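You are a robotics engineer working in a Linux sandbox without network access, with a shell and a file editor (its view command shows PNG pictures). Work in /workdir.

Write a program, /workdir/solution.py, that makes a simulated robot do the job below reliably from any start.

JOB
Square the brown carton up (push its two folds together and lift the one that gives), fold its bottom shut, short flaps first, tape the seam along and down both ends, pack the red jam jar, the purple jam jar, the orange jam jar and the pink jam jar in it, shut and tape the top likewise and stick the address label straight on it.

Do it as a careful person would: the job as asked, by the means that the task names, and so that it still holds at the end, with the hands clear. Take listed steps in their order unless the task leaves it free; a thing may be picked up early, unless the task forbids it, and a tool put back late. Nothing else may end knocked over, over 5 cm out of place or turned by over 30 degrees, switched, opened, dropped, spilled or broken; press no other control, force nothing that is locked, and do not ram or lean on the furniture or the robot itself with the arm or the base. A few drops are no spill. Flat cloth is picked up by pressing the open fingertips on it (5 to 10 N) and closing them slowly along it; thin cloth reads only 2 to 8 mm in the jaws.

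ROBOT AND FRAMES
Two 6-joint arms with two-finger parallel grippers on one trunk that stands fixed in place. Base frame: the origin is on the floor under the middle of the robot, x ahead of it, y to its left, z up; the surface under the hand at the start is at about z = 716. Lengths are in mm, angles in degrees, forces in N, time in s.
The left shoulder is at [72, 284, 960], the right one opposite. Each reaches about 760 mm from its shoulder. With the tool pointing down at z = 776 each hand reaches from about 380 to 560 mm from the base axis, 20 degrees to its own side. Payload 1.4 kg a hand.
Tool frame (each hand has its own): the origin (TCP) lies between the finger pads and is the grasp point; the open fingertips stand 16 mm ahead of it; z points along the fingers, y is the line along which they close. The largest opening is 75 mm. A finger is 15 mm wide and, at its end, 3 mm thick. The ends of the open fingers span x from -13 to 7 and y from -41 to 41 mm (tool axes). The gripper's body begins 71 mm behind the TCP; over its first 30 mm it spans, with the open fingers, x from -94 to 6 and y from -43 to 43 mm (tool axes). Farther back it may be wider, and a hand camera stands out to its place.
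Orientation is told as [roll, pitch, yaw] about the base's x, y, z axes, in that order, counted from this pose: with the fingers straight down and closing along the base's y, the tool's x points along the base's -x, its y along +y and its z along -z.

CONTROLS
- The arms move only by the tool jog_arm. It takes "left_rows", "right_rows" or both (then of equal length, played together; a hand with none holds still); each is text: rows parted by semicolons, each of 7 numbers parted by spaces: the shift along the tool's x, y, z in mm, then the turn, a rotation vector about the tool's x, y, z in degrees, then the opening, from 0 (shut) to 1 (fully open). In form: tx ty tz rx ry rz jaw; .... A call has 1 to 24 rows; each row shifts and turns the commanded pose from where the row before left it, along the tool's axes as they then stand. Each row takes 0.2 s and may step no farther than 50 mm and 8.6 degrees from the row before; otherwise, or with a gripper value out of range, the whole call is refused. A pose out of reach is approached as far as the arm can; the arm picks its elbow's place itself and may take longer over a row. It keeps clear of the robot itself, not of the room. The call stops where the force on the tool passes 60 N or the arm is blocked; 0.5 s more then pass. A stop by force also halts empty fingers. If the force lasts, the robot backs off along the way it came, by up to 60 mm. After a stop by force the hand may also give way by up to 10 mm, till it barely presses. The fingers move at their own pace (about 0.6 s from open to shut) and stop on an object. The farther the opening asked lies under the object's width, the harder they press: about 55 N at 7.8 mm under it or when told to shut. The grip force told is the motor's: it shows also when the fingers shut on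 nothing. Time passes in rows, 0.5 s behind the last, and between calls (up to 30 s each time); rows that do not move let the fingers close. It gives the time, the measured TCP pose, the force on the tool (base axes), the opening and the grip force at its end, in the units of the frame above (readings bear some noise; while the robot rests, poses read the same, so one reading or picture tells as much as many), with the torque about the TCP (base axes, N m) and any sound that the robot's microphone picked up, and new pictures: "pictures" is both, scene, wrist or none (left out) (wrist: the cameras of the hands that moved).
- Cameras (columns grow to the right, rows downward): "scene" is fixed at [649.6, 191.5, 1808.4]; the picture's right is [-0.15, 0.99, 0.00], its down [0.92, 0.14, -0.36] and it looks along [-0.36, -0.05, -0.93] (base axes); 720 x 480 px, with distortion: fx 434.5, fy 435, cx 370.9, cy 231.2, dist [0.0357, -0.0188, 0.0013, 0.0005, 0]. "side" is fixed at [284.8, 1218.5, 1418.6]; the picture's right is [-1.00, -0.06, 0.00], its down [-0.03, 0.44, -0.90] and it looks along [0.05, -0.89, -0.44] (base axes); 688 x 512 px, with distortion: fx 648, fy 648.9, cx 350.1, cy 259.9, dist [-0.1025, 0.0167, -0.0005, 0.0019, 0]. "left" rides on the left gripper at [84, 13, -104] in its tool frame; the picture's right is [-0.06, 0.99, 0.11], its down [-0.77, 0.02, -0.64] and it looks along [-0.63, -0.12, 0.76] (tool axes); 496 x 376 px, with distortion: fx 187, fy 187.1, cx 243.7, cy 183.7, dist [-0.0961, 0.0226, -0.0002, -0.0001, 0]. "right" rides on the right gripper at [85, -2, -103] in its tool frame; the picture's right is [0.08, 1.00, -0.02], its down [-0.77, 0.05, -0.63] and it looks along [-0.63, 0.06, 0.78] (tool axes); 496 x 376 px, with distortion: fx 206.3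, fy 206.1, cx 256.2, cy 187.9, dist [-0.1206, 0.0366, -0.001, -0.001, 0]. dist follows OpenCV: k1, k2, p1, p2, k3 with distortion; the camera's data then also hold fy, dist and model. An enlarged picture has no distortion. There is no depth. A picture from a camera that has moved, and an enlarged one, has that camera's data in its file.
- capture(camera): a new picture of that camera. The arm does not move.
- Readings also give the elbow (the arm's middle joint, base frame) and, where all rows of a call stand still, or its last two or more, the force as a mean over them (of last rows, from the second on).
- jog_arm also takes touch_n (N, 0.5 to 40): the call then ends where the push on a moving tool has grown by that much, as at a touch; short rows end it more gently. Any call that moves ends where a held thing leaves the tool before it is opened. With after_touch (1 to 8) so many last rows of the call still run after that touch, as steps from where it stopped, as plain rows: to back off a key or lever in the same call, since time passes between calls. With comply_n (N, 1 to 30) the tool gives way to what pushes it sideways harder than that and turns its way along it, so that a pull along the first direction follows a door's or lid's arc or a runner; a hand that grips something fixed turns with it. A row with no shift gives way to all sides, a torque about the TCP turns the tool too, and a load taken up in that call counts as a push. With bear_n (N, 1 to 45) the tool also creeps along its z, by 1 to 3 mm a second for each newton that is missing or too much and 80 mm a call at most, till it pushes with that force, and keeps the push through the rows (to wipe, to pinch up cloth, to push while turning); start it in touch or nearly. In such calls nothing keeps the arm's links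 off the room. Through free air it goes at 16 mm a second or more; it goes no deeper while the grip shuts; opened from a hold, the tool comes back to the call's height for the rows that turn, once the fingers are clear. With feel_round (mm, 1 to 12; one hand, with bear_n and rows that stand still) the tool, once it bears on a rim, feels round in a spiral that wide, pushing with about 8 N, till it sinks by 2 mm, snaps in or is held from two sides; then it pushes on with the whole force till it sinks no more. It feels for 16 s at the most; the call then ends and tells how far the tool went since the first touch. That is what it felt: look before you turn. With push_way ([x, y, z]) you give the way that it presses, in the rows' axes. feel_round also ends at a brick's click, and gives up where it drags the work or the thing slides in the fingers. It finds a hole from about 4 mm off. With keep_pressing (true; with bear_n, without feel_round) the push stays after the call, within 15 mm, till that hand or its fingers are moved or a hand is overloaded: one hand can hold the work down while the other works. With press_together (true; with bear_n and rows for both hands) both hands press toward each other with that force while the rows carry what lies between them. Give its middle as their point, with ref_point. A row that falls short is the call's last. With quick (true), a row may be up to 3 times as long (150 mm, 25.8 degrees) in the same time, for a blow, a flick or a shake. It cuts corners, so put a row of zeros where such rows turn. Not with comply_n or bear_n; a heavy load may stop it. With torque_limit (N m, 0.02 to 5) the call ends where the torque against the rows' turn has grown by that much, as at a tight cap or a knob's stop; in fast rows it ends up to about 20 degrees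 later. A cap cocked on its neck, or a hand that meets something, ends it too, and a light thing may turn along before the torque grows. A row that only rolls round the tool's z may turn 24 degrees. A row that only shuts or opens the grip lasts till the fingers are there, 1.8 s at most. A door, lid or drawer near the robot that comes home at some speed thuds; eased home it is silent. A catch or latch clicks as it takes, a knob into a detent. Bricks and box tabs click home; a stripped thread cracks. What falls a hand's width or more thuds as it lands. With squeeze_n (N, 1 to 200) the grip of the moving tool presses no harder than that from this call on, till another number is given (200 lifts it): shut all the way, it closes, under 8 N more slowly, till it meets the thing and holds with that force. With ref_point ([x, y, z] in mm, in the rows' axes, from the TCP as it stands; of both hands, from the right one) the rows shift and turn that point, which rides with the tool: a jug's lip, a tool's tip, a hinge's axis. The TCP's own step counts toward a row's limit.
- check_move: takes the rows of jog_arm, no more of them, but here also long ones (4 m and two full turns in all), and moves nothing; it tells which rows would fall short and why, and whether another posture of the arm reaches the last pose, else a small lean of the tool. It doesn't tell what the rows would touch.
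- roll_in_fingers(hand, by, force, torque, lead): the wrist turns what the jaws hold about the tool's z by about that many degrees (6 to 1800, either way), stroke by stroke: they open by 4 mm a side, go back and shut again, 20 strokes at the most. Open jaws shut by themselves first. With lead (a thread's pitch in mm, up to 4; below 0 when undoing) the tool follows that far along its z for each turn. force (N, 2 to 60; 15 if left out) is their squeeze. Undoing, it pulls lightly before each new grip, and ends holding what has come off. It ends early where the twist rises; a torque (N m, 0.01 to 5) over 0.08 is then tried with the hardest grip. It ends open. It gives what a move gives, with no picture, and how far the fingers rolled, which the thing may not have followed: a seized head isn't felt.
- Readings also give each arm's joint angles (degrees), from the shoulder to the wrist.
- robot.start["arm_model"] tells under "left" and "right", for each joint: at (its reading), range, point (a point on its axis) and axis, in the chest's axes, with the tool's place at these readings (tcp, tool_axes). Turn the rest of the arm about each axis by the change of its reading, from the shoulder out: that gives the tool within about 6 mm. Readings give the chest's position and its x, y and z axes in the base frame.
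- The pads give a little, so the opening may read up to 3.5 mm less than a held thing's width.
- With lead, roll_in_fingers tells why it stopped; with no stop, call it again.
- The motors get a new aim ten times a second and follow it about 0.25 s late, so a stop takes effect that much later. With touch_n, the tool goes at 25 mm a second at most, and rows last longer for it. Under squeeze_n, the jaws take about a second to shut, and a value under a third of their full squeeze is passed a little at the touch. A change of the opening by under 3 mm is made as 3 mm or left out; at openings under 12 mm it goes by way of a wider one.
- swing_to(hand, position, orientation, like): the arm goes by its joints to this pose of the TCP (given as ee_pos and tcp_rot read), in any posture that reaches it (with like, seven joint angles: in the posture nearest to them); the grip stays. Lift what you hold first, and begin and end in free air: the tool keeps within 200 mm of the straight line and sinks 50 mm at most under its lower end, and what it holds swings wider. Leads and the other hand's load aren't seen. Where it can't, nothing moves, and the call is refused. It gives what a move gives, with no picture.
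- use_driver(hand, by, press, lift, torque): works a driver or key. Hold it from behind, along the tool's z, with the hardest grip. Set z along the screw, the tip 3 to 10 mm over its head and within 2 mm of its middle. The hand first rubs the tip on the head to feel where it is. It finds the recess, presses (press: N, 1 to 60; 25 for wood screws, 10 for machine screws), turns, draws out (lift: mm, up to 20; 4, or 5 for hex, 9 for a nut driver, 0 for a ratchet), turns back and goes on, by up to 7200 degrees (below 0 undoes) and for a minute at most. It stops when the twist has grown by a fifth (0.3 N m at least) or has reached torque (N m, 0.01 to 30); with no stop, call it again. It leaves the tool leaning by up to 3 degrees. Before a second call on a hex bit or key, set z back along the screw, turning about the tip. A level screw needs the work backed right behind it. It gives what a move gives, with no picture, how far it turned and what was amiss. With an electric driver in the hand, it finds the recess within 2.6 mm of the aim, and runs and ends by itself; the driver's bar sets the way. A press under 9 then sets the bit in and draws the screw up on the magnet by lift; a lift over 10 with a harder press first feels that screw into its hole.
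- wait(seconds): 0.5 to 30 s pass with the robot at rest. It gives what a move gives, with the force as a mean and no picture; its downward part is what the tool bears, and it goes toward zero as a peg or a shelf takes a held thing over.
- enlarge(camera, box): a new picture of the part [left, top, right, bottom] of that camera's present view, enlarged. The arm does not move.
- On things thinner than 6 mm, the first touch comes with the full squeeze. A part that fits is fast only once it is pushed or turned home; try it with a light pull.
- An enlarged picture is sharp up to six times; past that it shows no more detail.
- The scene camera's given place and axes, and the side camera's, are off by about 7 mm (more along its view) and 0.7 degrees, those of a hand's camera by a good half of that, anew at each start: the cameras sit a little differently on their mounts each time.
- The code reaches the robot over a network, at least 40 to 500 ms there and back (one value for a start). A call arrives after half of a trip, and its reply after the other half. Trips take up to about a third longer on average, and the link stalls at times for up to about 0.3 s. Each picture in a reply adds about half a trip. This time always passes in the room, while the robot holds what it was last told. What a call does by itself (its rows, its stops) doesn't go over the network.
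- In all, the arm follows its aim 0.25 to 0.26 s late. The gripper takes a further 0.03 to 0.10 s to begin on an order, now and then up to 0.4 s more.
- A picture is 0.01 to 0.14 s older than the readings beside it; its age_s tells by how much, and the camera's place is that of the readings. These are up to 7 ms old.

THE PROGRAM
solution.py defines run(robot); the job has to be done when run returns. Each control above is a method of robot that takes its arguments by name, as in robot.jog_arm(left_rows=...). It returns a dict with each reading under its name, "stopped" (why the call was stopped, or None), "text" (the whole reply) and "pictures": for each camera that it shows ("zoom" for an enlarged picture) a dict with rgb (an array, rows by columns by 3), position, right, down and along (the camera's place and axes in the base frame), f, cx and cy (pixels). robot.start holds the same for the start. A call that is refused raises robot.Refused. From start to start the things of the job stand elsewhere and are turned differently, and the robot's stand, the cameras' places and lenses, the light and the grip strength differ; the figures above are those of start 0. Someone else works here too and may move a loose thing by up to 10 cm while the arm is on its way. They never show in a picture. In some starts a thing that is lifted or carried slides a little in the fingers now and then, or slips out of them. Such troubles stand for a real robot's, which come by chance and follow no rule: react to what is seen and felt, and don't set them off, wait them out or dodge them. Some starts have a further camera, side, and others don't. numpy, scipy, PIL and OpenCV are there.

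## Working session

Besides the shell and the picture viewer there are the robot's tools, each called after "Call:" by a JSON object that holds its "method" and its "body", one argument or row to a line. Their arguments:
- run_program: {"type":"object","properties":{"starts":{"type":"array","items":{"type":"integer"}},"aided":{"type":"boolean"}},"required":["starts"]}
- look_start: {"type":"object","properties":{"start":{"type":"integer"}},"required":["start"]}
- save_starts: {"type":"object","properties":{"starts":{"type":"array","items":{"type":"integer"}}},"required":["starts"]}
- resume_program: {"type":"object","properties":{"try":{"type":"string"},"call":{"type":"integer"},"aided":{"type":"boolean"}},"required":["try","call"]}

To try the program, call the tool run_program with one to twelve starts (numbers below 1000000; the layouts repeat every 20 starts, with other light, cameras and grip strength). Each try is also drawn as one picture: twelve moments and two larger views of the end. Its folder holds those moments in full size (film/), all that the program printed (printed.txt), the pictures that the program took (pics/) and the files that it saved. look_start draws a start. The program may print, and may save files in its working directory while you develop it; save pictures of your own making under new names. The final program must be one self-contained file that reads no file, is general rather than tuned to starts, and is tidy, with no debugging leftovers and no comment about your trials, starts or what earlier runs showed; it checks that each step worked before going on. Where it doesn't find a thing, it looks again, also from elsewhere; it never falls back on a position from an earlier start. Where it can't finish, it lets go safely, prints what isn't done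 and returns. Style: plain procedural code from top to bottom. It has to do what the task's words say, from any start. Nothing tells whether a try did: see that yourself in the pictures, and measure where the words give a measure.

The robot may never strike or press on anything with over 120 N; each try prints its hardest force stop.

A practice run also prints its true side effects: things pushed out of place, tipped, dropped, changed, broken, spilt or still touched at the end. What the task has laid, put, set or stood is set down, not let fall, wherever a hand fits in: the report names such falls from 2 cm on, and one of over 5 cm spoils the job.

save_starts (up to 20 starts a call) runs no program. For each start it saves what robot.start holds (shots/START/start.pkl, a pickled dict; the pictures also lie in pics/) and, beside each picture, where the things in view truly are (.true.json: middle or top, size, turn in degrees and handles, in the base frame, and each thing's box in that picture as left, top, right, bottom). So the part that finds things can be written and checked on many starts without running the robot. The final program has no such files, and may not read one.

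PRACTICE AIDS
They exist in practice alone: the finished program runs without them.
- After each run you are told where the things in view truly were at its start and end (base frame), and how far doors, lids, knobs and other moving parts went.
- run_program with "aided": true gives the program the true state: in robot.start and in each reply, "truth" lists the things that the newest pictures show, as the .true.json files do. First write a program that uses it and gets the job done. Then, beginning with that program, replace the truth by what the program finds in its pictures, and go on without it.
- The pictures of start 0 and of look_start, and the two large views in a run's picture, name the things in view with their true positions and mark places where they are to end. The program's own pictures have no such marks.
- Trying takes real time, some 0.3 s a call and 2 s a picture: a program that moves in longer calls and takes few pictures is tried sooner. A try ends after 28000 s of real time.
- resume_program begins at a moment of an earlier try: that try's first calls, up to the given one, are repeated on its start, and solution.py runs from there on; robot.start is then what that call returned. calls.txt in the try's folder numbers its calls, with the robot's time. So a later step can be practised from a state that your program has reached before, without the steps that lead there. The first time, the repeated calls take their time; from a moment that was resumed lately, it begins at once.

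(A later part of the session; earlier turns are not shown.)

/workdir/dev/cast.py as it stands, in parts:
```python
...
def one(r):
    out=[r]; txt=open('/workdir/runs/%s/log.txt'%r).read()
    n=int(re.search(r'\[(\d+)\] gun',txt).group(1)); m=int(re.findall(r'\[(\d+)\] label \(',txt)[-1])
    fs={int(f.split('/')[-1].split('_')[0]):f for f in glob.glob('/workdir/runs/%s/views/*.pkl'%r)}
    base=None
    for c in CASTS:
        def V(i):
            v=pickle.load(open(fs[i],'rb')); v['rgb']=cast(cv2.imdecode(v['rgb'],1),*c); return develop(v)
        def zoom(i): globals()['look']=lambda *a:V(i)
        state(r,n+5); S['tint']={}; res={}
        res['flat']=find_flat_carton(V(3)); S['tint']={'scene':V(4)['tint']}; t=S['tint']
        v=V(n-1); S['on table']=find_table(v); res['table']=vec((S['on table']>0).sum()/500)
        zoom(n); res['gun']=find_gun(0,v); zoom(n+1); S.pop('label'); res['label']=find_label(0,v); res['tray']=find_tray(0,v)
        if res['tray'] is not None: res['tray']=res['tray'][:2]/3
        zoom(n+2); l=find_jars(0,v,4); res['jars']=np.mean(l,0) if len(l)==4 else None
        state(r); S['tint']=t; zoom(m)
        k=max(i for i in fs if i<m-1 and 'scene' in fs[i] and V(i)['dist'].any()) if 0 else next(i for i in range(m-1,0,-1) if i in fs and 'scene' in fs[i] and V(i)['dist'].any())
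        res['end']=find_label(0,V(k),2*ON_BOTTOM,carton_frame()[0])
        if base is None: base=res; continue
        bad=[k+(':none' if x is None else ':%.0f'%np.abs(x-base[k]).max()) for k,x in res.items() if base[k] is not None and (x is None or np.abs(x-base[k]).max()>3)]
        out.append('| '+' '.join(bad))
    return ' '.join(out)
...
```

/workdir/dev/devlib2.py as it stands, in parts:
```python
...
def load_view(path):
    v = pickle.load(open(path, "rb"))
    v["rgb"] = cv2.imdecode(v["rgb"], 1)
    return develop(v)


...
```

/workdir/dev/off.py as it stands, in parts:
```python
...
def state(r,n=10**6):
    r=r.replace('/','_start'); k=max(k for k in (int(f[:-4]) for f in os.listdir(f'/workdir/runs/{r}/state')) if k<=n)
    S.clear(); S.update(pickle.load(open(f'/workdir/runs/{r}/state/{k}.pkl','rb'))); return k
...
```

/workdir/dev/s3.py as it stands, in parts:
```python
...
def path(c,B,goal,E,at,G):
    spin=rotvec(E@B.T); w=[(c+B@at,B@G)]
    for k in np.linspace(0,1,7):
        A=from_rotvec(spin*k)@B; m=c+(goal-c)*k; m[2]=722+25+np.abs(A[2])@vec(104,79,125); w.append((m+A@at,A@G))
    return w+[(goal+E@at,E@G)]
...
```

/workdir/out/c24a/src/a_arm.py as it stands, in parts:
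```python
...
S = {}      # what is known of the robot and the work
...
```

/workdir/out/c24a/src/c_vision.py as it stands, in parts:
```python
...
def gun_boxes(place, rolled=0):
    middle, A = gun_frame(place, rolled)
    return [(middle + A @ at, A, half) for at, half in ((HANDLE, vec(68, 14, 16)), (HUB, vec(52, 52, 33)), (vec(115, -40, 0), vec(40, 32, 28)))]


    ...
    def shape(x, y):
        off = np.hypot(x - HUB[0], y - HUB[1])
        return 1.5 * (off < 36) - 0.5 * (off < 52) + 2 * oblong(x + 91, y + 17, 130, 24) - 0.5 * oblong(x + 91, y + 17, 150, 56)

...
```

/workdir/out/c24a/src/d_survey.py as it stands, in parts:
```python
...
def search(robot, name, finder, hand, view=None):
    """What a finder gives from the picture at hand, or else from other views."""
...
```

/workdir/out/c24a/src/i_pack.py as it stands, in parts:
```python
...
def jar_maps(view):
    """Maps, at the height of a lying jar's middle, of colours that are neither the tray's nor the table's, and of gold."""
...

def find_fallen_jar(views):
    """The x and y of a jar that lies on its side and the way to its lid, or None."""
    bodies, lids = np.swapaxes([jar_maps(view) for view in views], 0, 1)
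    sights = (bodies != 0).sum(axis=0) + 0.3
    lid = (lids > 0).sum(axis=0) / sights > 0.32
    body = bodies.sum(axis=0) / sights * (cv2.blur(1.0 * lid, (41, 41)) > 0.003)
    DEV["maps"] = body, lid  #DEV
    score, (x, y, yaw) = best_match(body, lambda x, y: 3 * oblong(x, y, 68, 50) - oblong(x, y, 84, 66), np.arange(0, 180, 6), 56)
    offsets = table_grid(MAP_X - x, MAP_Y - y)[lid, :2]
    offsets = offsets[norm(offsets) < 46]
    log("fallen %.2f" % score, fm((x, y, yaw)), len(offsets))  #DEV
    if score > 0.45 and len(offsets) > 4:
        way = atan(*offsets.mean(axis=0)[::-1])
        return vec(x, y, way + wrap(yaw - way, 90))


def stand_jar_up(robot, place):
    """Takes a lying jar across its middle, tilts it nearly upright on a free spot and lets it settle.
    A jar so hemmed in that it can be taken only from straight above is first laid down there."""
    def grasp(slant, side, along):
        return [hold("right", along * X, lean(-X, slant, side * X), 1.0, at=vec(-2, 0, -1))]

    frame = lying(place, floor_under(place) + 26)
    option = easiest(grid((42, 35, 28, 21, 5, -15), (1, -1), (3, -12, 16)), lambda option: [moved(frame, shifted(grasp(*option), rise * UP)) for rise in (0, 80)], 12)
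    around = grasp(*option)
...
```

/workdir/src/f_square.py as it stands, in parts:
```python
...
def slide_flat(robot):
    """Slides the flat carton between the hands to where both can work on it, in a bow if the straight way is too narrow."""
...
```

```bash
cd /workdir && cat src/k_job.py src/f_square.py
```

```text
# ---------------------------------------------------------------- the job

def look_round(robot):
    """Finds all things, and chooses where the carton is to stand and the gun to lie in the meantime."""
    get_to_know_arms(robot)
    take_stock(robot)
    note_carton(S["carton"])
    S["spot"] = work_spot()
    S["park"] = gun_park()
    log("spot", fm(S["spot"]), "park", fm(S["park"]))  #DEV
    S["gun's home"] = S["gun"]


def ready_gun(robot):
    """Lays the gun out of the work's way, and so that it can be taken for taping."""
    if S["failures"]:
        right_gun(robot)
        if gun_lies_at(robot, S["park"]):
            return
    middle, A = gun_frame(S["gun"])
    nose_inward = A[:, 0] @ (middle - BASE["left"]) < 0
    take_gun(robot, nose_inward)
    lay_gun(robot, nose_inward, S["park"])


def shut_and_tape(robot):
    tried = S["failures"] > 0
    S["taped"] = tried and S["taped"]
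    if tried:
        see_flaps(robot)
        ready_gun(robot)
    if not S["taped"]:
        set_right(robot)
        if (tried or flap([LEFT, RIGHT]).max() > 4) and flap([FAR, NEAR]).min() < 8 and flap([LEFT, RIGHT]).min() > -20:
            spread_long_flaps(robot)
        fold_flaps(robot)
        tape_seam(robot)
    S["taped"] = is_shut(robot)
    if not S["taped"]:
        raise Trouble("the flaps are not shut")


def ready_carton(robot):
    set_right(robot)
    open_wide(robot)


def return_gun(robot):
    home = S["gun's home"]
    if S["failures"]:
        ready_gun(robot)
    take_gun(robot, False)
    lay_gun(robot, False, home + min(short_of_room(home), 35) * X)
    if not gun_lies_at(robot, home):
        raise Trouble("the tape gun is not back in its place")


def clear_hand(robot, hand):
    """Eases the hands off what they press on. Then one of them puts back what it carries and draws away."""
    move(robot, *[(*pose(one), None) for one in HANDS], or_less=True)
    if S["load"][hand][1].any() and opening(hand) < 8:
        let_loose(hand)
    if hand in S["taken"]:
        work(robot, ROOM, [hold(hand, fingertip(hand) + 60 * UP, pose(hand)[1])], or_less=True)
        reach(robot, ROOM, shifted(S["taken"][hand], 40 * UP), step=22)
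        work(robot, ROOM, S["taken"][hand], step=8, or_less=True)
        let_loose(hand)
    free = [hold(hand, fingertip(hand), pose(hand)[1], min(opening(hand) / 75 + 0.25, 1.0))]
    work(robot, ROOM, free, free, free, *[shifted(free, from_beam(hand) + rise * UP, 30) for rise in (40, 100)], or_less=True)


def let_go(robot):
    for hand in sorted(HANDS, key=lambda hand: hand in S["taken"]):
        for _ in range(2):
            try:
                clear_hand(robot, hand)
                break
            except (Trouble, robot.Refused) as trouble:
                print("The %s hand could not be cleared: %s." % (hand, trouble))


STEPS = [("find the things", look_round),
         ("lay the tape gun ready", ready_gun),
         ("square the carton up", square_up),
         ("stand the carton up", stand_up),
         ("shut and tape the bottom", shut_and_tape),
         ("turn the carton over", turn_over),
         ("set the carton ready", ready_carton),
         *[("pack the %s jam jar" % colour, lambda robot, colour=colour: pack_jar(robot, colour)) for colour in JAMS],
         ("shut and tape the top", shut_and_tape),
         ("put the tape gun back", return_gun),
         ("lay the label on", lay_label),
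         ("press the label down", press_label)]


def attempt(robot, name, step):
    """Tries a step a few times, letting go after each failure. Tells whether it was done."""
    for failures in range(5):
        S["failures"] = failures
        try:
            step(robot)
            return True
        except (Trouble, robot.Refused) as trouble:
            print("Could not %s: %s." % (name, trouble))
            log("TROUBLE", trouble, where(trouble))  #DEV
            let_go(robot)
    return False


def run(robot):
    robot = begin(robot)  #DEV
    wake(robot)
    undone, stuck = [], False
    for name, step in STEPS:
        log("=====", STEPS.index((name, step)), name, round(time.time() - DEV["t0"]))  #DEV
        if stuck or not attempt(robot, name, step):
            undone.append(name)
            stuck |= step is not return_gun
    print("Not done: %s." % ", ".join(undone) if undone else "The carton is packed, taped and labelled.")
    log("===== NOT DONE" if undone else "===== ALL DONE", round(time.time() - DEV["t0"]))  #DEV


# ---------------------------------------------------------------- keeping track of the carton

def note_carton(numbers):
    S["carton"], S["things"]["carton"] = numbers, list(zip(*carton_slabs(numbers)))


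def relocated(view, numbers):
    """The carton's numbers after a search for its shape all round the place where it was."""
    seen, found = from_above(view, card), []
    for turned in range(-40, 41, 8):
        trial = numbers + turned * np.eye(15)[YAW]
        inside = distance_inside(covered(view, carton_slabs(trial), 0))
        weights = np.where(inside > 0, np.where(inside < 20, 1, 0.4), -1.0 * (inside > -20)).astype(np.float32)
        _, score, _, (j, i) = cv2.minMaxLoc(cv2.matchTemplate(np.pad(seen, 45), weights, cv2.TM_CCORR))
        trial[:2] += vec(i - 45, j - 45) * CELL * (view["eye"][2] - numbers[2]) / (view["eye"][2] - S["table"])
        found.append((score, *trial))
    return vec(*max(found)[1:])


def see_carton(robot, doubt, cameras=(), free=HANDS, others=(), rare=()):
    """Measures the carton's numbers that are in doubt, starting from the known ones, from other guesses and, if these fit badly, from rare ones.
    If it is not plain to see, the free hands make way and look as well."""
    def fitted(guess):
        return fit(views, brown, carton_slabs, guess, doubt, (24, 14, 8, 5, 4))

    for enough, blur, angle in ((0.55, 4, 0), (0.42, 5.5, 12), (0.42, 7, 0)):
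        middle = carton_slabs(S["carton"])[0].mean(axis=0)
        views = [look(robot, "scene", middle, 300)] + [look(robot, camera) for camera in cameras]
        fits = [fitted(guess) for guess in (S["carton"], *others)]
        if max(share for *_, share in fits) < 0.8:
            fits += [fitted(fitted(relocated(views[0], guess))[0]) for guess in (S["carton"], *others[:1])]
        if max(share for *_, share in fits) < 0.65:
            fits += [fitted(guess) for guess in rare]
        numbers, cover, share = max(fits, key=lambda found: found[2] + 0.025 * (found is fits[0]))
        tell_carton(views, numbers, doubt, cover, [f[2] for f in fits])  #DEV
        if share > enough and cover[0, 0] + cover[1, 1] < blur ** 2:
            return note_carton(numbers)
        cameras = free
        swing(robot, **{hand: watching(hand, middle, angle if hand == "left" else -angle) for hand in free})
    raise Trouble("the carton was not found")


def see_lying(robot, skews=()):
    """The frame of the carton that lies on its front wall."""
    others = [np.r_[S["carton"][:SKEW], skew, S["carton"][SKEW + 1:]] for skew in skews]
    see_carton(robot, vec(20, 20, 0, 8, 0, 0, 20 * (S["carton"][SKEW] > 5), 0, 2, 10, 2, 0, 2, 2, 2), others=others)
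    return lying(carton_place(), 0)


def carton_place():
    return S["carton"][[0, 1, YAW]]


# ---------------------------------------------------------------- squaring up

NEAR_PAD = vec(0, 37.5, 6)


def face_holder(force):
    return [hold("left", vec(75, 25, 9), lean(X, 40, -Y - X), 0.0, -UP * force)]


def flap_lifter(angle, force):
    """The open right hand with its near pad against the edge of the upper layer's long flap."""
    inward, onward = vec(0, cos(angle), -sin(angle)), vec(0, sin(angle), cos(angle))
    push = force * (inward * np.interp(angle, (10, 45), (1, 0.1)) + onward * np.interp(angle, (0, 4, 25), (-0.4, 0.4, 1.7)))
    return [hold("right", vec(160, -HALF_HIGH, 9.5) - FLAP * inward, lean(Y, 14 + angle / 3, X), 1.0, push, NEAR_PAD)]


def layer_holder(x, force):
    return [hold("left", vec(x, -111, CARD), axes(vec(0.4, 0.68, -1), 0.15 * Y - X), 0.0, -UP * force)]


def fold_pusher(angle):
    push = vec(-np.interp(angle, (10, 45), (11, 6)), 0, np.interp(angle, (2, 14, 40), (0, 2, 0)))
    return [hold("right", vec(100 + 150 * cos(angle), -100, 150 * sin(angle) - 5), lean(-X, 15, -Y), 0.0, push)]


def wall_pusher(angle, force):
    part = np.interp(angle, (40, 90), (0, 1))
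    point = 100 * X + (150 - 20 * part) * vec(cos(angle), 0, sin(angle)) - (1 - part) * vec(5, 0, 12) - 15 * Y
    push = force * (part * vec(-sin(angle), 0, cos(angle)) - 1.5 * (1 - part) * X)
    return [hold("right", point, lean(-X, 36, 0.5 * X - Y), 0.0, push)]


def squaring_place(places=grid(np.arange(420, 540, 10), np.arange(-90, 240, 10), np.arange(-110, -69, 5))):
    """The best of some places for squaring the flat carton up, and the room there."""
    bulk = grid(np.linspace(-100, 250, 9), np.linspace(-124, 124, 7), [15], [0])
    bulk = np.vstack([bulk * (1, 1, 0.3, 1), *[grid([-103 - rise], np.linspace(-120, 120, 7), [rise], [-8]) for rise in (30, 58, 80, 106)]])
    stages = [face_holder(20) + shifted(flap_lifter(0, 0), -12 * Y), face_holder(20) + flap_lifter(70, 0),
              layer_holder(78, 22) + shifted(fold_pusher(2), 16 * X), fold_pusher(75), layer_holder(30, 22)]
    return best_place(places, bulk, stages, ("carton",), norm((places - carton_place()) * (1, 1, 3)) / 60)


def fold_holders(place, y, spin, squeeze=0.0, out=0.0, up=0.0, onward=vec(0, 0, 0)):
    """The fingertips against the two folds of the flat carton at a place, told in the room's axes. A spin turns the right hand's camera aside."""
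    points, ahead = placed(np.array([place, place + onward / 10]), np.array([(-106 - out, y, up, 0), (256 + out, y, up, 0)]))[..., :3]
    pushes = squeeze * (unit(points[::-1] - points) - 0.4 * UP) + 4 * (ahead - points) / (norm(ahead - points)[:, None] + 2)
    return [hold(hand, point, outward(hand, point) @ about(2, angle), 0.0, push) for hand, point, push, angle in zip(HANDS, points, pushes, (0, spin))]


def slide_flat(robot):
    """Slides the flat carton between the hands to where both can work on it, in a bow if the straight way is too narrow."""
    def way(bow):
        return np.linspace(carton_place(), aim, 6) + bow * np.outer((0, 0.8, 1, 1, 0.6, 0), Y)

    def stages(option):
        bow, spin, out, y = option
        return [fold_holders(place, y, spin, 0, wide) for place, wide in zip(way(bow), (out, 5, 5, 5, 5, out))]

    goal, most = squaring_place()
    aim = goal
    log("flat goal", fm(goal), round(most))  #DEV
    for _ in range(4):
        if squaring_place(carton_place()[None])[1] > min(most - 5, 15):
            return
        bow, spin, out, y = easiest(grid((0, 20), (0, 35, -35), (18, 11, 5), (25, 0, 50, -25, 75, -50, 95)), stages, 19)
        log("y", y, out, bow, spin, [round(ease(stage)) for stage in stages((bow, spin, out, y))])  #DEV
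        reach(robot, ROOM, fold_holders(carton_place(), y, spin, 0, out, 60))
        see_lying(robot)
        places = way(bow)
        work(robot, ROOM, *[fold_holders(places[0], y, spin, *stage) for stage in ((0, out, 30), (0, out, -2), (5, 0, 0))],
             *[fold_holders(place, y, spin, 5, onward=onward) for place, onward in zip(places, 5 * np.gradient(places, axis=0))],
             *[fold_holders(aim, y, spin, *stage) for stage in ((5, 0, 0), (0, out, 0), (0, out, 60))], step=10)
        note_carton(np.r_[goal[:2], S["carton"][2], goal[2], S["carton"][TIP:]])
        see_lying(robot)
        aim = goal + np.clip(aim - goal + 0.7 * (goal - carton_place()), (-30, -30, -8), (30, 30, 8))
    if squaring_place(carton_place()[None])[1] < min(most - 12, 5):
        raise Trouble("the carton does not slide")


def open_folds(robot):
    """Bends up a flap of the upper layer, pins the lower layer there, and pushes the far fold in and up."""
    beside = shifted(flap_lifter(0, 0), -12 * Y)
    hover = shifted(face_holder(0) + beside, 45 * UP)
    frame = approach(robot, lying(carton_place(), 0), hover, see_lying)
    work(robot, frame, hover, face_holder(0) + beside, face_holder(20) + beside)
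    work(robot, frame, flap_lifter(0, 0), *[flap_lifter(angle, 4) for angle in (0, *sweep(4, 66))], step=7, or_less=True)
    peek(robot, "lifted")  #DEV
    work(robot, frame, face_holder(20) + flap_lifter(52, 0), face_holder(0) + shifted(flap_lifter(45, 0), vec(0, -15, 15)),
         shifted(face_holder(0) + flap_lifter(45, 0), vec(0, 0, 70)))
    S["carton"][BOTTOM][2] = -34
    beside = shifted(fold_pusher(2), 16 * X)
    hover = shifted(layer_holder(78, 0), 0, 50) + shifted(beside, 45 * UP)
    frame = approach(robot, see_lying(robot), hover, see_lying)
    work(robot, frame, hover, layer_holder(78, 0) + beside, layer_holder(78, 22) + shifted(fold_pusher(2), -3 * UP))
    peek(robot, "pinned")  #DEV
    work(robot, frame, *map(fold_pusher, sweep(2, 75)), step=7)
    peek(robot, "opened")  #DEV
    work(robot, frame, layer_holder(78, 22) + shifted(fold_pusher(65), 70 * X), layer_holder(78, 0), shifted(layer_holder(78, 0), 0, 50))
    S["carton"][SKEW] = 28


def set_creases(robot):
    """Pushes the half-open carton far over and holds it there, so that it springs back to square."""
    skew = S["carton"][SKEW]
    beside = shifted(wall_pusher(skew, 0), 35 * X)
    hover = shifted(layer_holder(30, 0), 0, 50) + shifted(beside, 30 * UP)
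    frame = approach(robot, lying(carton_place(), 0), hover, see_lying)
    work(robot, frame, hover, layer_holder(30, 0) + beside, layer_holder(30, 22) + wall_pusher(skew, 0))
    work(robot, frame, *[wall_pusher(angle, 4) for angle in sweep(skew, 140)])
    peek(robot, "over")  #DEV
    robot.wait(seconds=25)
    work(robot, frame, *[wall_pusher(angle, 2) for angle in sweep(132, 84)], shifted(wall_pusher(75, 0), 60 * X))
    work(robot, frame, layer_holder(30, 0), shifted(layer_holder(30, 0), 0, 50))
    S["carton"][SKEW] = 88


def square_up(robot):
    for _ in range(8):
        see_lying(robot, (24, 10, 45, 66) if S["carton"][SKEW] > 5 else ())
        if S["carton"][SKEW] > 78:
            return
        if S["carton"][SKEW] > 17:
            set_creases(robot)
        else:
            slide_flat(robot)
            open_folds(robot)
    raise Trouble("the carton does not stay square")
```

```bash
cd /workdir && grep -n -A3 "^def gold" src/*.py; grep -l "fallen" runs/*/log.txt | tr '\n' ' '; grep -h "fallen" runs/1[0-2]*/log.txt | head -40; cat > /tmp/t2.py <<'E'
exec(open('/workdir/dev/off.py').read())
o=[]
def log(*a): o.append(' '.join(map(str,a)))
state('127/210',354)
views=[load_view(f) for f in sorted(glob.glob('/workdir/runs/127_start210/views/3[45]*')) if 342<=int(os.path.basename(f)[:3])<=354]
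print(len(views),find_fallen_jar(views),o)
ms=[jar_maps(v) for v in views]
i,j=int((440-60)/4),int((-150+720)/4)
for m in ms:
    g=m[1][i-20:i+20,j-20:j+20]
    print([(t,int((g>t).sum()-((g==0)&(t<0)).sum())) for t in (0.1,0,-0.05,-0.1,-0.15)], g.max())
E
python3 /tmp/t2.py
```

```text
src/c_vision.py:119:def gold(hues):
src/c_vision.py-120-    return np.minimum(hues[..., 1] - hues[..., 0] - 0.2, 0.55 - hues[..., 0])
src/c_vision.py-121-
src/c_vision.py-122-
runs/104_start7/log.txt runs/106_start0/log.txt runs/106_start10/log.txt runs/106_start11/log.txt runs/106_start2/log.txt runs/106_start4/log.txt runs/106_start7/log.txt runs/107_start0/log.txt runs/107_start10/log.txt runs/107_start11/log.txt runs/107_start2/log.txt runs/107_start4/log.txt runs/107_start7/log.txt runs/108_start0/log.txt runs/108_start10/log.txt runs/108_start2/log.txt runs/108_start4/log.txt runs/109_start74/log.txt runs/111_start0/log.txt runs/111_start3/log.txt runs/111_start5/log.txt runs/111_start7/log.txt runs/112_start10/log.txt runs/112_start3/log.txt runs/112_start7/log.txt runs/113_start125/log.txt runs/114_start60/log.txt runs/116_start10/log.txt runs/116_start13/log.txt runs/116_start60/log.txt runs/124_start163/log.txt runs/127_start210/log.txt [86] fallen 0.70 (316,-480,120) 36
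[105] fallen 0.37 (724,-468,90) 46
[84] fallen 0.00 (60,-720,165) 0
[110] fallen 0.73 (336,-452,30) 69
[115] TROUBLE the fallen jar was missed pick_up_fallen:2172 stand_jar_up:2146
[125] fallen 0.73 (340,-448,30) 73
[130] TROUBLE the fallen jar was missed pick_up_fallen:2172 stand_jar_up:2146
[140] fallen 0.75 (332,-440,30) 71
[145] TROUBLE the fallen jar was missed pick_up_fallen:2172 stand_jar_up:2146
[175] fallen 0.66 (316,-436,30) 46
[180] TROUBLE the fallen jar was missed pick_up_fallen:2172 stand_jar_up:2146
[190] fallen 0.65 (304,-440,30) 37
[205] fallen 0.00 (60,-720,165) 0
[232] fallen 0.46 (236,-392,105) 4
[85] fallen 0.67 (400,-216,15) 27
[106] fallen 0.30 (764,176,165) 0
[132] fallen 0.30 (764,176,165) 0
[158] fallen 0.30 (764,176,165) 0
[184] fallen 0.30 (764,176,165) 0
[84] fallen 0.39 (688,-416,90) 73
[110] fallen 0.80 (296,-424,105) 55
[128] fallen 0.39 (688,-416,90) 73
[154] fallen 0.66 (380,-516,105) 11
[163] TROUBLE the fallen jar was missed pick_up_fallen:2172 stand_jar_up:2146
[173] fallen 0.76 (304,-500,30) 30
[191] fallen 0.75 (388,-512,120) 18
[207] fallen 0.39 (688,-416,90) 73
[232] fallen 0.81 (284,-376,120) 26
[248] fallen 0.39 (688,-416,90) 78
[85] fallen 0.76 (400,-304,135) 22
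[91] TROUBLE the fallen jar was missed pick_up_fallen:2172 stand_jar_up:2146
[102] fallen 0.78 (400,-304,135) 22
[108] TROUBLE the fallen jar was missed pick_up_fallen:2172 stand_jar_up:2146
[118] fallen 0.78 (400,-304,135) 22
[124] TROUBLE the fallen jar was missed pick_up_fallen:2172 stand_jar_up:2146
[156] fallen 0.76 (368,-316,135) 0
[182] fallen 0.76 (368,-312,135) 0
[208] fallen 0.79 (380,-244,150) 29
[225] fallen 0.72 (368,-336,150) 2
[85] fallen 0.69 (268,-304,45) 48
7 None ['fallen 0.00 (60,-720,174) 0']
[(0.1, 36), (0, 38), (-0.05, 41), (-0.1, 42), (-0.15, 44)] 1.0
[(0.1, 22), (0, 25), (-0.05, 26), (-0.1, 29), (-0.15, 33)] 1.0
[(0.1, 0), (0, 0), (-0.05, 0), (-0.1, 0), (-0.15, 0)] 0.0
[(0.1, 0), (0, 0), (-0.05, 0), (-0.1, 0), (-0.15, 0)] -0.0
[(0.1, 2), (0, 3), (-0.05, 3), (-0.1, 3), (-0.15, 3)] 0.39458287
[(0.1, 0), (0, 0), (-0.05, 0), (-0.1, 2), (-0.15, 3)] -0.0
[(0.1, 0), (0, 0), (-0.05, 0), (-0.1, 0), (-0.15, 0)] -0.0
```

```bash
cd /workdir && cat > /tmp/t3.py <<'E'
exec(open('/workdir/dev/off.py').read())
o=[]
def log(*a): o.append(' '.join(map(str,a)))
src=open('/workdir/src/i_pack.py').read()
a=src.index('def find_fallen_jar'); b=src.index('def stand_jar_up')
exec(src[a:b].replace('find_fallen_jar','find2').replace('(lids > 0).sum(axis=0) / sights > 0.32','(lids > 0).sum(axis=0) > np.minimum(0.32 * sights, 1.5)'))
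for f in sorted(glob.glob('/workdir/runs/1[12]*_start*/log.txt')):
    r=f.split('/')[-2].replace('_start','/'); t=open(f).read()
    if int(r[:3])<112: continue
    for m in list(re.finditer(r'\[(\d+)\] (fallen .*)',t))[:4]:
        n=int(m.group(1))
        try: state(r,n)
        except Exception as e: print(r,n,'nostate'); continue
        fs=[g for g in sorted(glob.glob(os.path.dirname(f)+'/views/*')) if int(os.path.basename(g).split('_')[0])<=n][-7:]
        try:
            views=[load_view(g) for g in fs]
            o.clear(); A=find_fallen_jar(views); B=find2(views)
            print(r,n,m.group(2),'|',o,None if A is None else A.round(),None if B is None else B.round())
        except Exception as e: print(r,n,'err',repr(e))
E
time python3 /tmp/t3.py
```

```text
112/10 98 fallen gun (143,0,234,538,303) (57,-90,222,531,306) | ['fallen 0.00 (60,-720,174) 0', 'fallen 0.00 (60,-720,174) 0'] None None
112/10 131 fallen gun (126,-90,360,395,161) (107,90,366,393,162) | ['fallen 0.00 (60,-720,174) 0', 'fallen 0.00 (60,-720,174) 0'] None None
112/10 163 fallen gun (72,180,603,468,84) (26,0,569,472,84) | ['fallen 0.00 (60,-720,174) 0', 'fallen 0.00 (60,-720,174) 0'] None None
112/10 192 fallen gun (99,180,346,464,172) (51,0,341,436,169) | ['fallen 0.00 (60,-720,174) 0', 'fallen 0.00 (60,-720,174) 0'] None None
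112/3 98 fallen gun (185,0,585,361,291) (79,90,582,367,296) | ['fallen 0.00 (60,-720,174) 0', 'fallen 0.00 (60,-720,174) 0'] None None
112/3 133 fallen gun (169,-90,567,283,79) (105,0,565,290,74) | ['fallen 0.00 (60,-720,174) 0', 'fallen 0.00 (60,-720,174) 0'] None None
112/3 164 fallen gun (108,180,604,327,84) (38,0,570,336,84) | ['fallen 0.00 (60,-720,174) 0', 'fallen 0.00 (60,-720,174) 0'] None None
112/3 193 fallen gun (142,180,617,279,79) (53,90,624,276,71) | ['fallen 0.00 (60,-720,174) 0', 'fallen 0.00 (60,-720,174) 0'] None None
112/7 97 fallen gun (189,0,325,314,268) (79,-90,302,316,266) | ['fallen 0.00 (60,-720,174) 0', 'fallen 0.00 (60,-720,174) 0'] None None
112/7 130 fallen gun (109,-90,365,210,129) (104,90,366,211,128) | ['fallen 0.00 (60,-720,174) 0', 'fallen 0.00 (60,-720,174) 0'] None None
112/7 161 fallen gun (146,180,343,284,136) (38,0,319,262,136) | ['fallen 0.00 (60,-720,174) 0', 'fallen 0.00 (60,-720,174) 0'] None None
112/7 189 fallen gun (165,90,345,278,141) (147,-90,343,281,140) | ['fallen 0.00 (60,-720,174) 0', 'fallen 0.00 (60,-720,174) 0'] None None
113/125 279 fallen gun (204,-90,352,148,52) (179,90,353,151,54) | ['fallen 0.00 (60,-720,174) 0', 'fallen 0.00 (60,-720,174) 0'] None None
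114/60 374 fallen gun (221,180,353,206,54) (66,0,325,228,56) | ['fallen 0.00 (60,-720,174) 0', 'fallen 0.00 (60,-720,174) 0'] None None
114/60 406 fallen gun (251,180,560,341,98) (53,90,565,342,91) | ['fallen 0.00 (60,-720,174) 0', 'fallen 0.00 (60,-720,174) 0'] None None
114/60 444 fallen gun (274,180,545,337,106) (82,90,559,334,96) | ['fallen 0.00 (60,-720,174) 0', 'fallen 0.00 (60,-720,174) 0'] None None
114/60 474 fallen gun (238,90,517,323,113) (166,-90,517,326,112) | ['fallen 0.00 (60,-720,174) 0', 'fallen 0.00 (60,-720,174) 0'] None None
116/10 99 fallen gun (182,0,234,544,304) (107,180,193,519,297) | ['fallen 0.32 (228,108,102) 11', 'fallen 0.32 (228,108,102) 11'] None None
116/10 134 fallen gun (140,-90,333,407,152) (92,90,333,404,155) | ['fallen 0.00 (60,-720,174) 0', 'fallen 0.00 (60,-720,174) 0'] None None
116/10 169 fallen gun (223,180,612,470,76) (53,90,611,469,70) | ['fallen 0.00 (60,-720,174) 0', 'fallen 0.00 (60,-720,174) 0'] None None
116/10 200 fallen gun (165,90,604,475,84) (119,-90,607,480,80) | ['fallen 0.00 (60,-720,174) 0', 'fallen 0.00 (60,-720,174) 0'] None None
116/13 100 fallen gun (151,0,511,577,321) (131,180,359,697,142) | ['fallen 0.00 (60,-720,174) 0', 'fallen 0.00 (60,-720,174) 0'] None None
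116/13 136 fallen gun (174,-90,508,257,92) (109,0,511,263,82) | ['fallen 0.00 (60,-720,174) 0', 'fallen 0.00 (60,-720,174) 0'] None None
116/13 163 fallen gun (145,-90,505,256,92) (94,0,508,262,80) | ['fallen 0.00 (60,-720,174) 0', 'fallen 0.00 (60,-720,174) 0'] None None
116/13 195 fallen gun (123,-90,507,257,84) (70,90,530,257,78) | ['fallen 0.00 (60,-720,174) 0', 'fallen 0.00 (60,-720,174) 0'] None None
116/60 113 fallen gun (257,0,496,366,71) (121,-90,506,361,75) | ['fallen 0.00 (60,-720,174) 0', 'fallen 0.00 (60,-720,174) 0'] None None
116/60 146 fallen gun (235,-90,482,234,112) (177,90,478,235,114) | ['fallen 0.00 (60,-720,174) 0', 'fallen 0.00 (60,-720,174) 0'] None None
116/60 179 fallen gun (317,180,529,329,118) (59,180,596,142,302) | ['fallen 0.00 (60,-720,174) 0', 'fallen 0.00 (60,-720,174) 0'] None None
116/60 209 fallen gun (279,180,586,341,95) (80,90,591,337,88) | ['fallen 0.00 (60,-720,174) 0', 'fallen 0.00 (60,-720,174) 0'] None None
124/163 352 fallen gun (243,180,291,298,310) (32,90,308,315,316) | ['fallen 0.00 (60,-720,174) 0', 'fallen 0.00 (60,-720,174) 0'] None None
124/163 382 fallen gun (198,90,561,226,83) (106,-90,563,235,81) | ['fallen 0.00 (60,-720,174) 0', 'fallen 0.00 (60,-720,174) 0'] None None
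127/210 354 fallen 0.00 (60,-720,174) 0 | ['fallen 0.00 (60,-720,174) 0', 'fallen 0.72 (460,-108,42) 26'] None [ 460. -108.   42.]
127/210 401 fallen 0.00 (60,-720,174) 0 | ['fallen 0.00 (60,-720,174) 0', 'fallen 0.72 (460,-108,42) 28'] None [ 460. -108.   42.]
127/210 448 fallen 0.00 (60,-720,174) 0 | ['fallen 0.00 (60,-720,174) 0', 'fallen 0.72 (456,-112,42) 27'] None [ 456. -112.   42.]
127/210 496 fallen 0.00 (60,-720,174) 0 | ['fallen 0.00 (60,-720,174) 0', 'fallen 0.72 (460,-108,42) 26'] None [ 460. -108.   42.]
real	4m8.646s
user	3m19.506s
sys	0m46.864s
```

```bash
cd /workdir && python3 - <<'E'
p='src/i_pack.py'
s=open(p).read()
a='(lids > 0).sum(axis=0) / sights > 0.32'
print(s.count(a))
s=s.replace(a,'(lids > 0).sum(axis=0) > np.minimum(0.32 * sights, 1.5)')
open(p,'w').write(s)
E
grep -n "lid = (lids" src/i_pack.py; cat fin; cat mk; ./mk && head -30 solution.py
```

```text
1
96:    lid = (lids > 0).sum(axis=0) > np.minimum(0.32 * sights, 1.5)
#!/bin/bash
cd /workdir; cat src/[a-y]_*.py | grep -v '#DEV$' > solution.py; python3 -m py_compile solution.py
python3 - <<'P'
import ast,builtins,symtable,re
s=open('/workdir/solution.py').read(); t=ast.parse(s)
top=symtable.symtable(s,'s','exec'); G={x.get_name() for x in top.get_symbols() if x.is_assigned() or x.is_imported() or x.is_namespace()}
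def walk(tb):
    yield tb
    for c in tb.get_children(): yield from walk(c)
used=set()
for tb in walk(top):
    for x in tb.get_symbols():
        n=x.get_name()
        if x.is_referenced() and (x.is_global() or tb is top):
            used.add(n)
            if n not in G and not hasattr(builtins,n): print("UNDEFINED",tb.get_name(),n)
for f in ast.walk(t):
    if isinstance(f,ast.FunctionDef):
        N=[n for n in ast.walk(f) if isinstance(n,ast.Name)]
        u=({n.id for n in N if isinstance(n.ctx,ast.Store)}|{a.arg for a in f.args.args})-{n.id for n in N if isinstance(n.ctx,ast.Load)}-{'_'}
        if u: print("unused local",f.name,u)
print("unused globals",G-used)
print(len(s.splitlines()),"lines; longest",max(map(len,s.splitlines())), "DEV" in s, re.findall(r"(?<![.\w])(?:log|open|peek\w*)\(",s))
P
#!/bin/bash
cd /workdir; cat src/[a-y]_*.py dev/devlib2.py "$@" > solution.py; python3 -m py_compile solution.py
"""Squares up a carton, tapes its bottom, packs four jam jars, tapes its top and sticks the label on."""
import itertools
import math
import re

import cv2
import numpy as np
from scipy.optimize import least_squares
from scipy.spatial.transform import Rotation

HANDS = ("left", "right")
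X, Y, UP = np.eye(3)
S = {}      # what is known of the robot and the work


class Trouble(Exception):
    """A step that could not be done."""


# ---------------------------------------------------------------- geometry

def vec(*parts):
    return np.array(parts, float)


def norm(v):
    return np.linalg.norm(v, axis=-1)


def unit(v):
```

```bash
cd /workdir && cat dev/dr; cat dev/whole.txt | head -30; cat > /tmp/t4.py <<'E'
exec(open('/workdir/dev/off.py').read())
class Stop(Exception): pass
def reach(*a,**k): pass
def see_lying(*a,**k): pass
def work(robot,frame,*stages,**k):
    for s in stages: print([(h['hand'] if isinstance(h,dict) else h[0], *[np.round(x,1).tolist() for x in (list(h.values()) if isinstance(h,dict) else h) if np.shape(x)==(3,)]) for h in s])
    raise Stop
def log(*a): print(*a)
for r in ('127/210','127/191'):
    t=open('/workdir/runs/%s/log.txt'%r.replace('/','_start')).read(); m=re.search(r'\[(\d+)\] (y .*)',t)
    if not m: continue
    state(r,int(m.group(1)))
    if 'gun' not in S['things']: S['things']['gun']=gun_boxes(S['park'])
    try: slide_flat(None)
    except Stop: pass
E
time python3 /tmp/t4.py
```

```text
#!/bin/bash
cd /workdir
(python3 dev/dry2.py "$(cat $1)" "range(0,10)" > /tmp/o1 2>&1 &  python3 dev/dry2.py "$(cat $1)" "range(10,20)" > /tmp/o2 2>&1; wait); cat /tmp/o1 /tmp/o2 | cut -c1-${2:-400}
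S["failures"]=0
overview=lambda r: swing(r,aside("left"),aside("right"))
check_label=lambda r:None
find_label=lambda *a:None
is_shut=lambda r: watch_carton(r) or True
tape_ran=lambda: True
_tf=globals().setdefault("_tf0",tape_far_half); tape_far_half=lambda r,f: _tf(r,f) or True
tell_fold=peek; lag_of=lambda f,o: 0*X
def fold(robot,frame,anchor,folder,k,goal,force): work(robot,frame,*[[anchor,folder(a,2)] for a in sweep(flap(k),goal)]); note_flap(k,goal)
get_to_know_arms=take_stock=lambda r:None
def square(robot):
    slide_flat(robot); open_folds(robot); set_creases(robot); S["carton"][SKEW]=90; note_carton(S["carton"])
def gg(place,t):
    o=[]
    for up in (0,40,75):
        h,pt,R,j,_,at=moved(lying(place,GUN_HEIGHT+up),gun_grasp(t,1.0))[0]; o+=[min(box_gap(balls(h,joints(h,pt,R),1),*b) for b in S["things"]["carton"])]
    return "g%.0f"%min(o)
for st in (look_round,ready_gun,square,stand_up,shut_and_tape,turn_over,shut_and_tape,return_gun,lay_label,press_label):
    LOG.append('|'+st.__name__[:3])
    if st is ready_gun: LOG.append(gg(S["gun"],False))
    if st is return_gun: LOG.append(gg(S["gun's home"],False))
    st(robot)
    if st is stand_up: note_carton(resting(lying(S["spot"], ON_FLAPS)[0], (S["spot"][2], 90, 0), 90, 0, S["carton"][TOP]))
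    if st is turn_over: S["things"].pop("jars")
LOG[:]=[re.sub(r'\d+ / \d+ |!! |\[0\]|\[\d+\](?=pi)','',l) for l in LOG if not re.search(r"HANDS.* -(8|9|10|11|12)$|lean . ([89]|1[0-7])$|lag|renew|label g|off|feeler|flat \(",l)]
flat goal (460,210,-70) 9
y -50.0 18.0 20.0 -35.0 [24, 39, 26, 24, 28, 21]
[('left', [301.9, 308.7, 749.0], [0.0, 0.0, 0.0], [0.0, 0.0, 16.0]), ('right', [320.3, -88.9, 749.0], [0.0, 0.0, 0.0], [0.0, 0.0, 16.0])]
[('left', [301.9, 308.7, 717.0], [0.0, 0.0, 0.0], [0.0, 0.0, 16.0]), ('right', [320.3, -88.9, 717.0], [0.0, 0.0, 0.0], [0.0, 0.0, 16.0])]
[('left', [302.8, 290.7, 719.0], [0.2, -5.0, -2.0], [0.0, 0.0, 16.0]), ('right', [319.5, -70.9, 719.0], [-0.2, 5.0, -2.0], [0.0, 0.0, 16.0])]
[('left', [302.8, 290.7, 719.0], [2.4, -2.4, -2.0], [0.0, 0.0, 16.0]), ('right', [319.5, -70.9, 719.0], [3.0, 6.7, -2.0], [0.0, 0.0, 16.0])]
[('left', [317.1, 307.8, 719.0], [3.2, -3.0, -2.0], [0.0, 0.0, 16.0]), ('right', [355.6, -52.2, 719.0], [2.9, 6.2, -2.0], [0.0, 0.0, 16.0])]
[('left', [331.6, 312.5, 719.0], [3.9, -4.4, -2.0], [0.0, 0.0, 16.0]), ('right', [391.9, -44.5, 719.0], [2.7, 5.6, -2.0], [0.0, 0.0, 16.0])]
[('left', [346.4, 312.8, 719.0], [4.2, -5.7, -2.0], [0.0, 0.0, 16.0]), ('right', [428.2, -39.8, 719.0], [2.5, 5.0, -2.0], [0.0, 0.0, 16.0])]
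[('left', [361.4, 304.8, 719.0], [4.2, -6.6, -2.0], [0.0, 0.0, 16.0]), ('right', [464.4, -42.2, 719.0], [2.2, 4.4, -2.0], [0.0, 0.0, 16.0])]
[('left', [376.8, 292.5, 719.0], [4.3, -6.8, -2.0], [0.0, 0.0, 16.0]), ('right', [500.6, -47.7, 719.0], [1.9, 4.2, -2.0], [0.0, 0.0, 16.0])]
[('left', [376.8, 292.5, 719.0], [1.7, -4.7, -2.0], [0.0, 0.0, 16.0]), ('right', [500.6, -47.7, 719.0], [-1.7, 4.7, -2.0], [0.0, 0.0, 16.0])]
[('left', [370.6, 309.4, 719.0], [0.0, 0.0, 0.0], [0.0, 0.0, 16.0]), ('right', [506.7, -64.6, 719.0], [0.0, 0.0, 0.0], [0.0, 0.0, 16.0])]
[('left', [370.6, 309.4, 779.0], [0.0, 0.0, 0.0], [0.0, 0.0, 16.0]), ('right', [506.7, -64.6, 779.0], [0.0, 0.0, 0.0], [0.0, 0.0, 16.0])]
flat goal (450,-60,-70) 24
y 25.0 18.0 0.0 0.0 [64, 61, 58, 58, 59, 56]
[('left', [378.2, 131.3, 759.3], [0.0, 0.0, 0.0], [0.0, 0.0, 16.0]), ('right', [359.3, -266.2, 759.3], [0.0, 0.0, 0.0], [0.0, 0.0, 16.0])]
[('left', [378.2, 131.3, 727.3], [0.0, 0.0, 0.0], [0.0, 0.0, 16.0]), ('right', [359.3, -266.2, 727.3], [0.0, 0.0, 0.0], [0.0, 0.0, 16.0])]
[('left', [377.3, 113.3, 729.3], [-0.2, -5.0, -2.0], [0.0, 0.0, 16.0]), ('right', [360.1, -248.3, 729.3], [0.2, 5.0, -2.0], [0.0, 0.0, 16.0])]
[('left', [377.3, 113.3, 729.3], [2.1, -7.2, -2.0], [0.0, 0.0, 16.0]), ('right', [360.1, -248.3, 729.3], [3.7, 3.9, -2.0], [0.0, 0.0, 16.0])]
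[('left', [389.5, 101.7, 729.3], [2.4, -7.3, -2.0], [0.0, 0.0, 16.0]), ('right', [401.0, -260.2, 729.3], [3.4, 4.1, -2.0], [0.0, 0.0, 16.0])]
[('left', [401.5, 89.3, 729.3], [2.8, -7.4, -2.0], [0.0, 0.0, 16.0]), ('right', [441.6, -270.5, 729.3], [3.0, 4.2, -2.0], [0.0, 0.0, 16.0])]
[('left', [413.4, 76.3, 729.3], [3.1, -7.4, -2.0], [0.0, 0.0, 16.0]), ('right', [481.9, -279.2, 729.3], [2.6, 4.2, -2.0], [0.0, 0.0, 16.0])]
[('left', [425.3, 62.6, 729.3], [3.4, -7.3, -2.0], [0.0, 0.0, 16.0]), ('right', [521.8, -286.4, 729.3], [2.3, 4.3, -2.0], [0.0, 0.0, 16.0])]
[('left', [437.2, 48.2, 729.3], [3.8, -7.3, -2.0], [0.0, 0.0, 16.0]), ('right', [561.0, -292.0, 729.3], [1.9, 4.3, -2.0], [0.0, 0.0, 16.0])]
[('left', [437.2, 48.2, 729.3], [1.7, -4.7, -2.0], [0.0, 0.0, 16.0]), ('right', [561.0, -292.0, 729.3], [-1.7, 4.7, -2.0], [0.0, 0.0, 16.0])]
[('left', [431.1, 65.1, 729.3], [0.0, 0.0, 0.0], [0.0, 0.0, 16.0]), ('right', [567.2, -308.9, 729.3], [0.0, 0.0, 0.0], [0.0, 0.0, 16.0])]
[('left', [431.1, 65.1, 789.3], [0.0, 0.0, 0.0], [0.0, 0.0, 16.0]), ('right', [567.2, -308.9, 789.3], [0.0, 0.0, 0.0], [0.0, 0.0, 16.0])]
real	0m3.406s
user	0m3.253s
sys	0m0.260s
```

```bash
cd /workdir && ./fin && mkdir -p out/c25a && cp -r src solution.py out/c25a/
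```

```text
unused globals {'run'}
2576 lines; longest 166 False []
```

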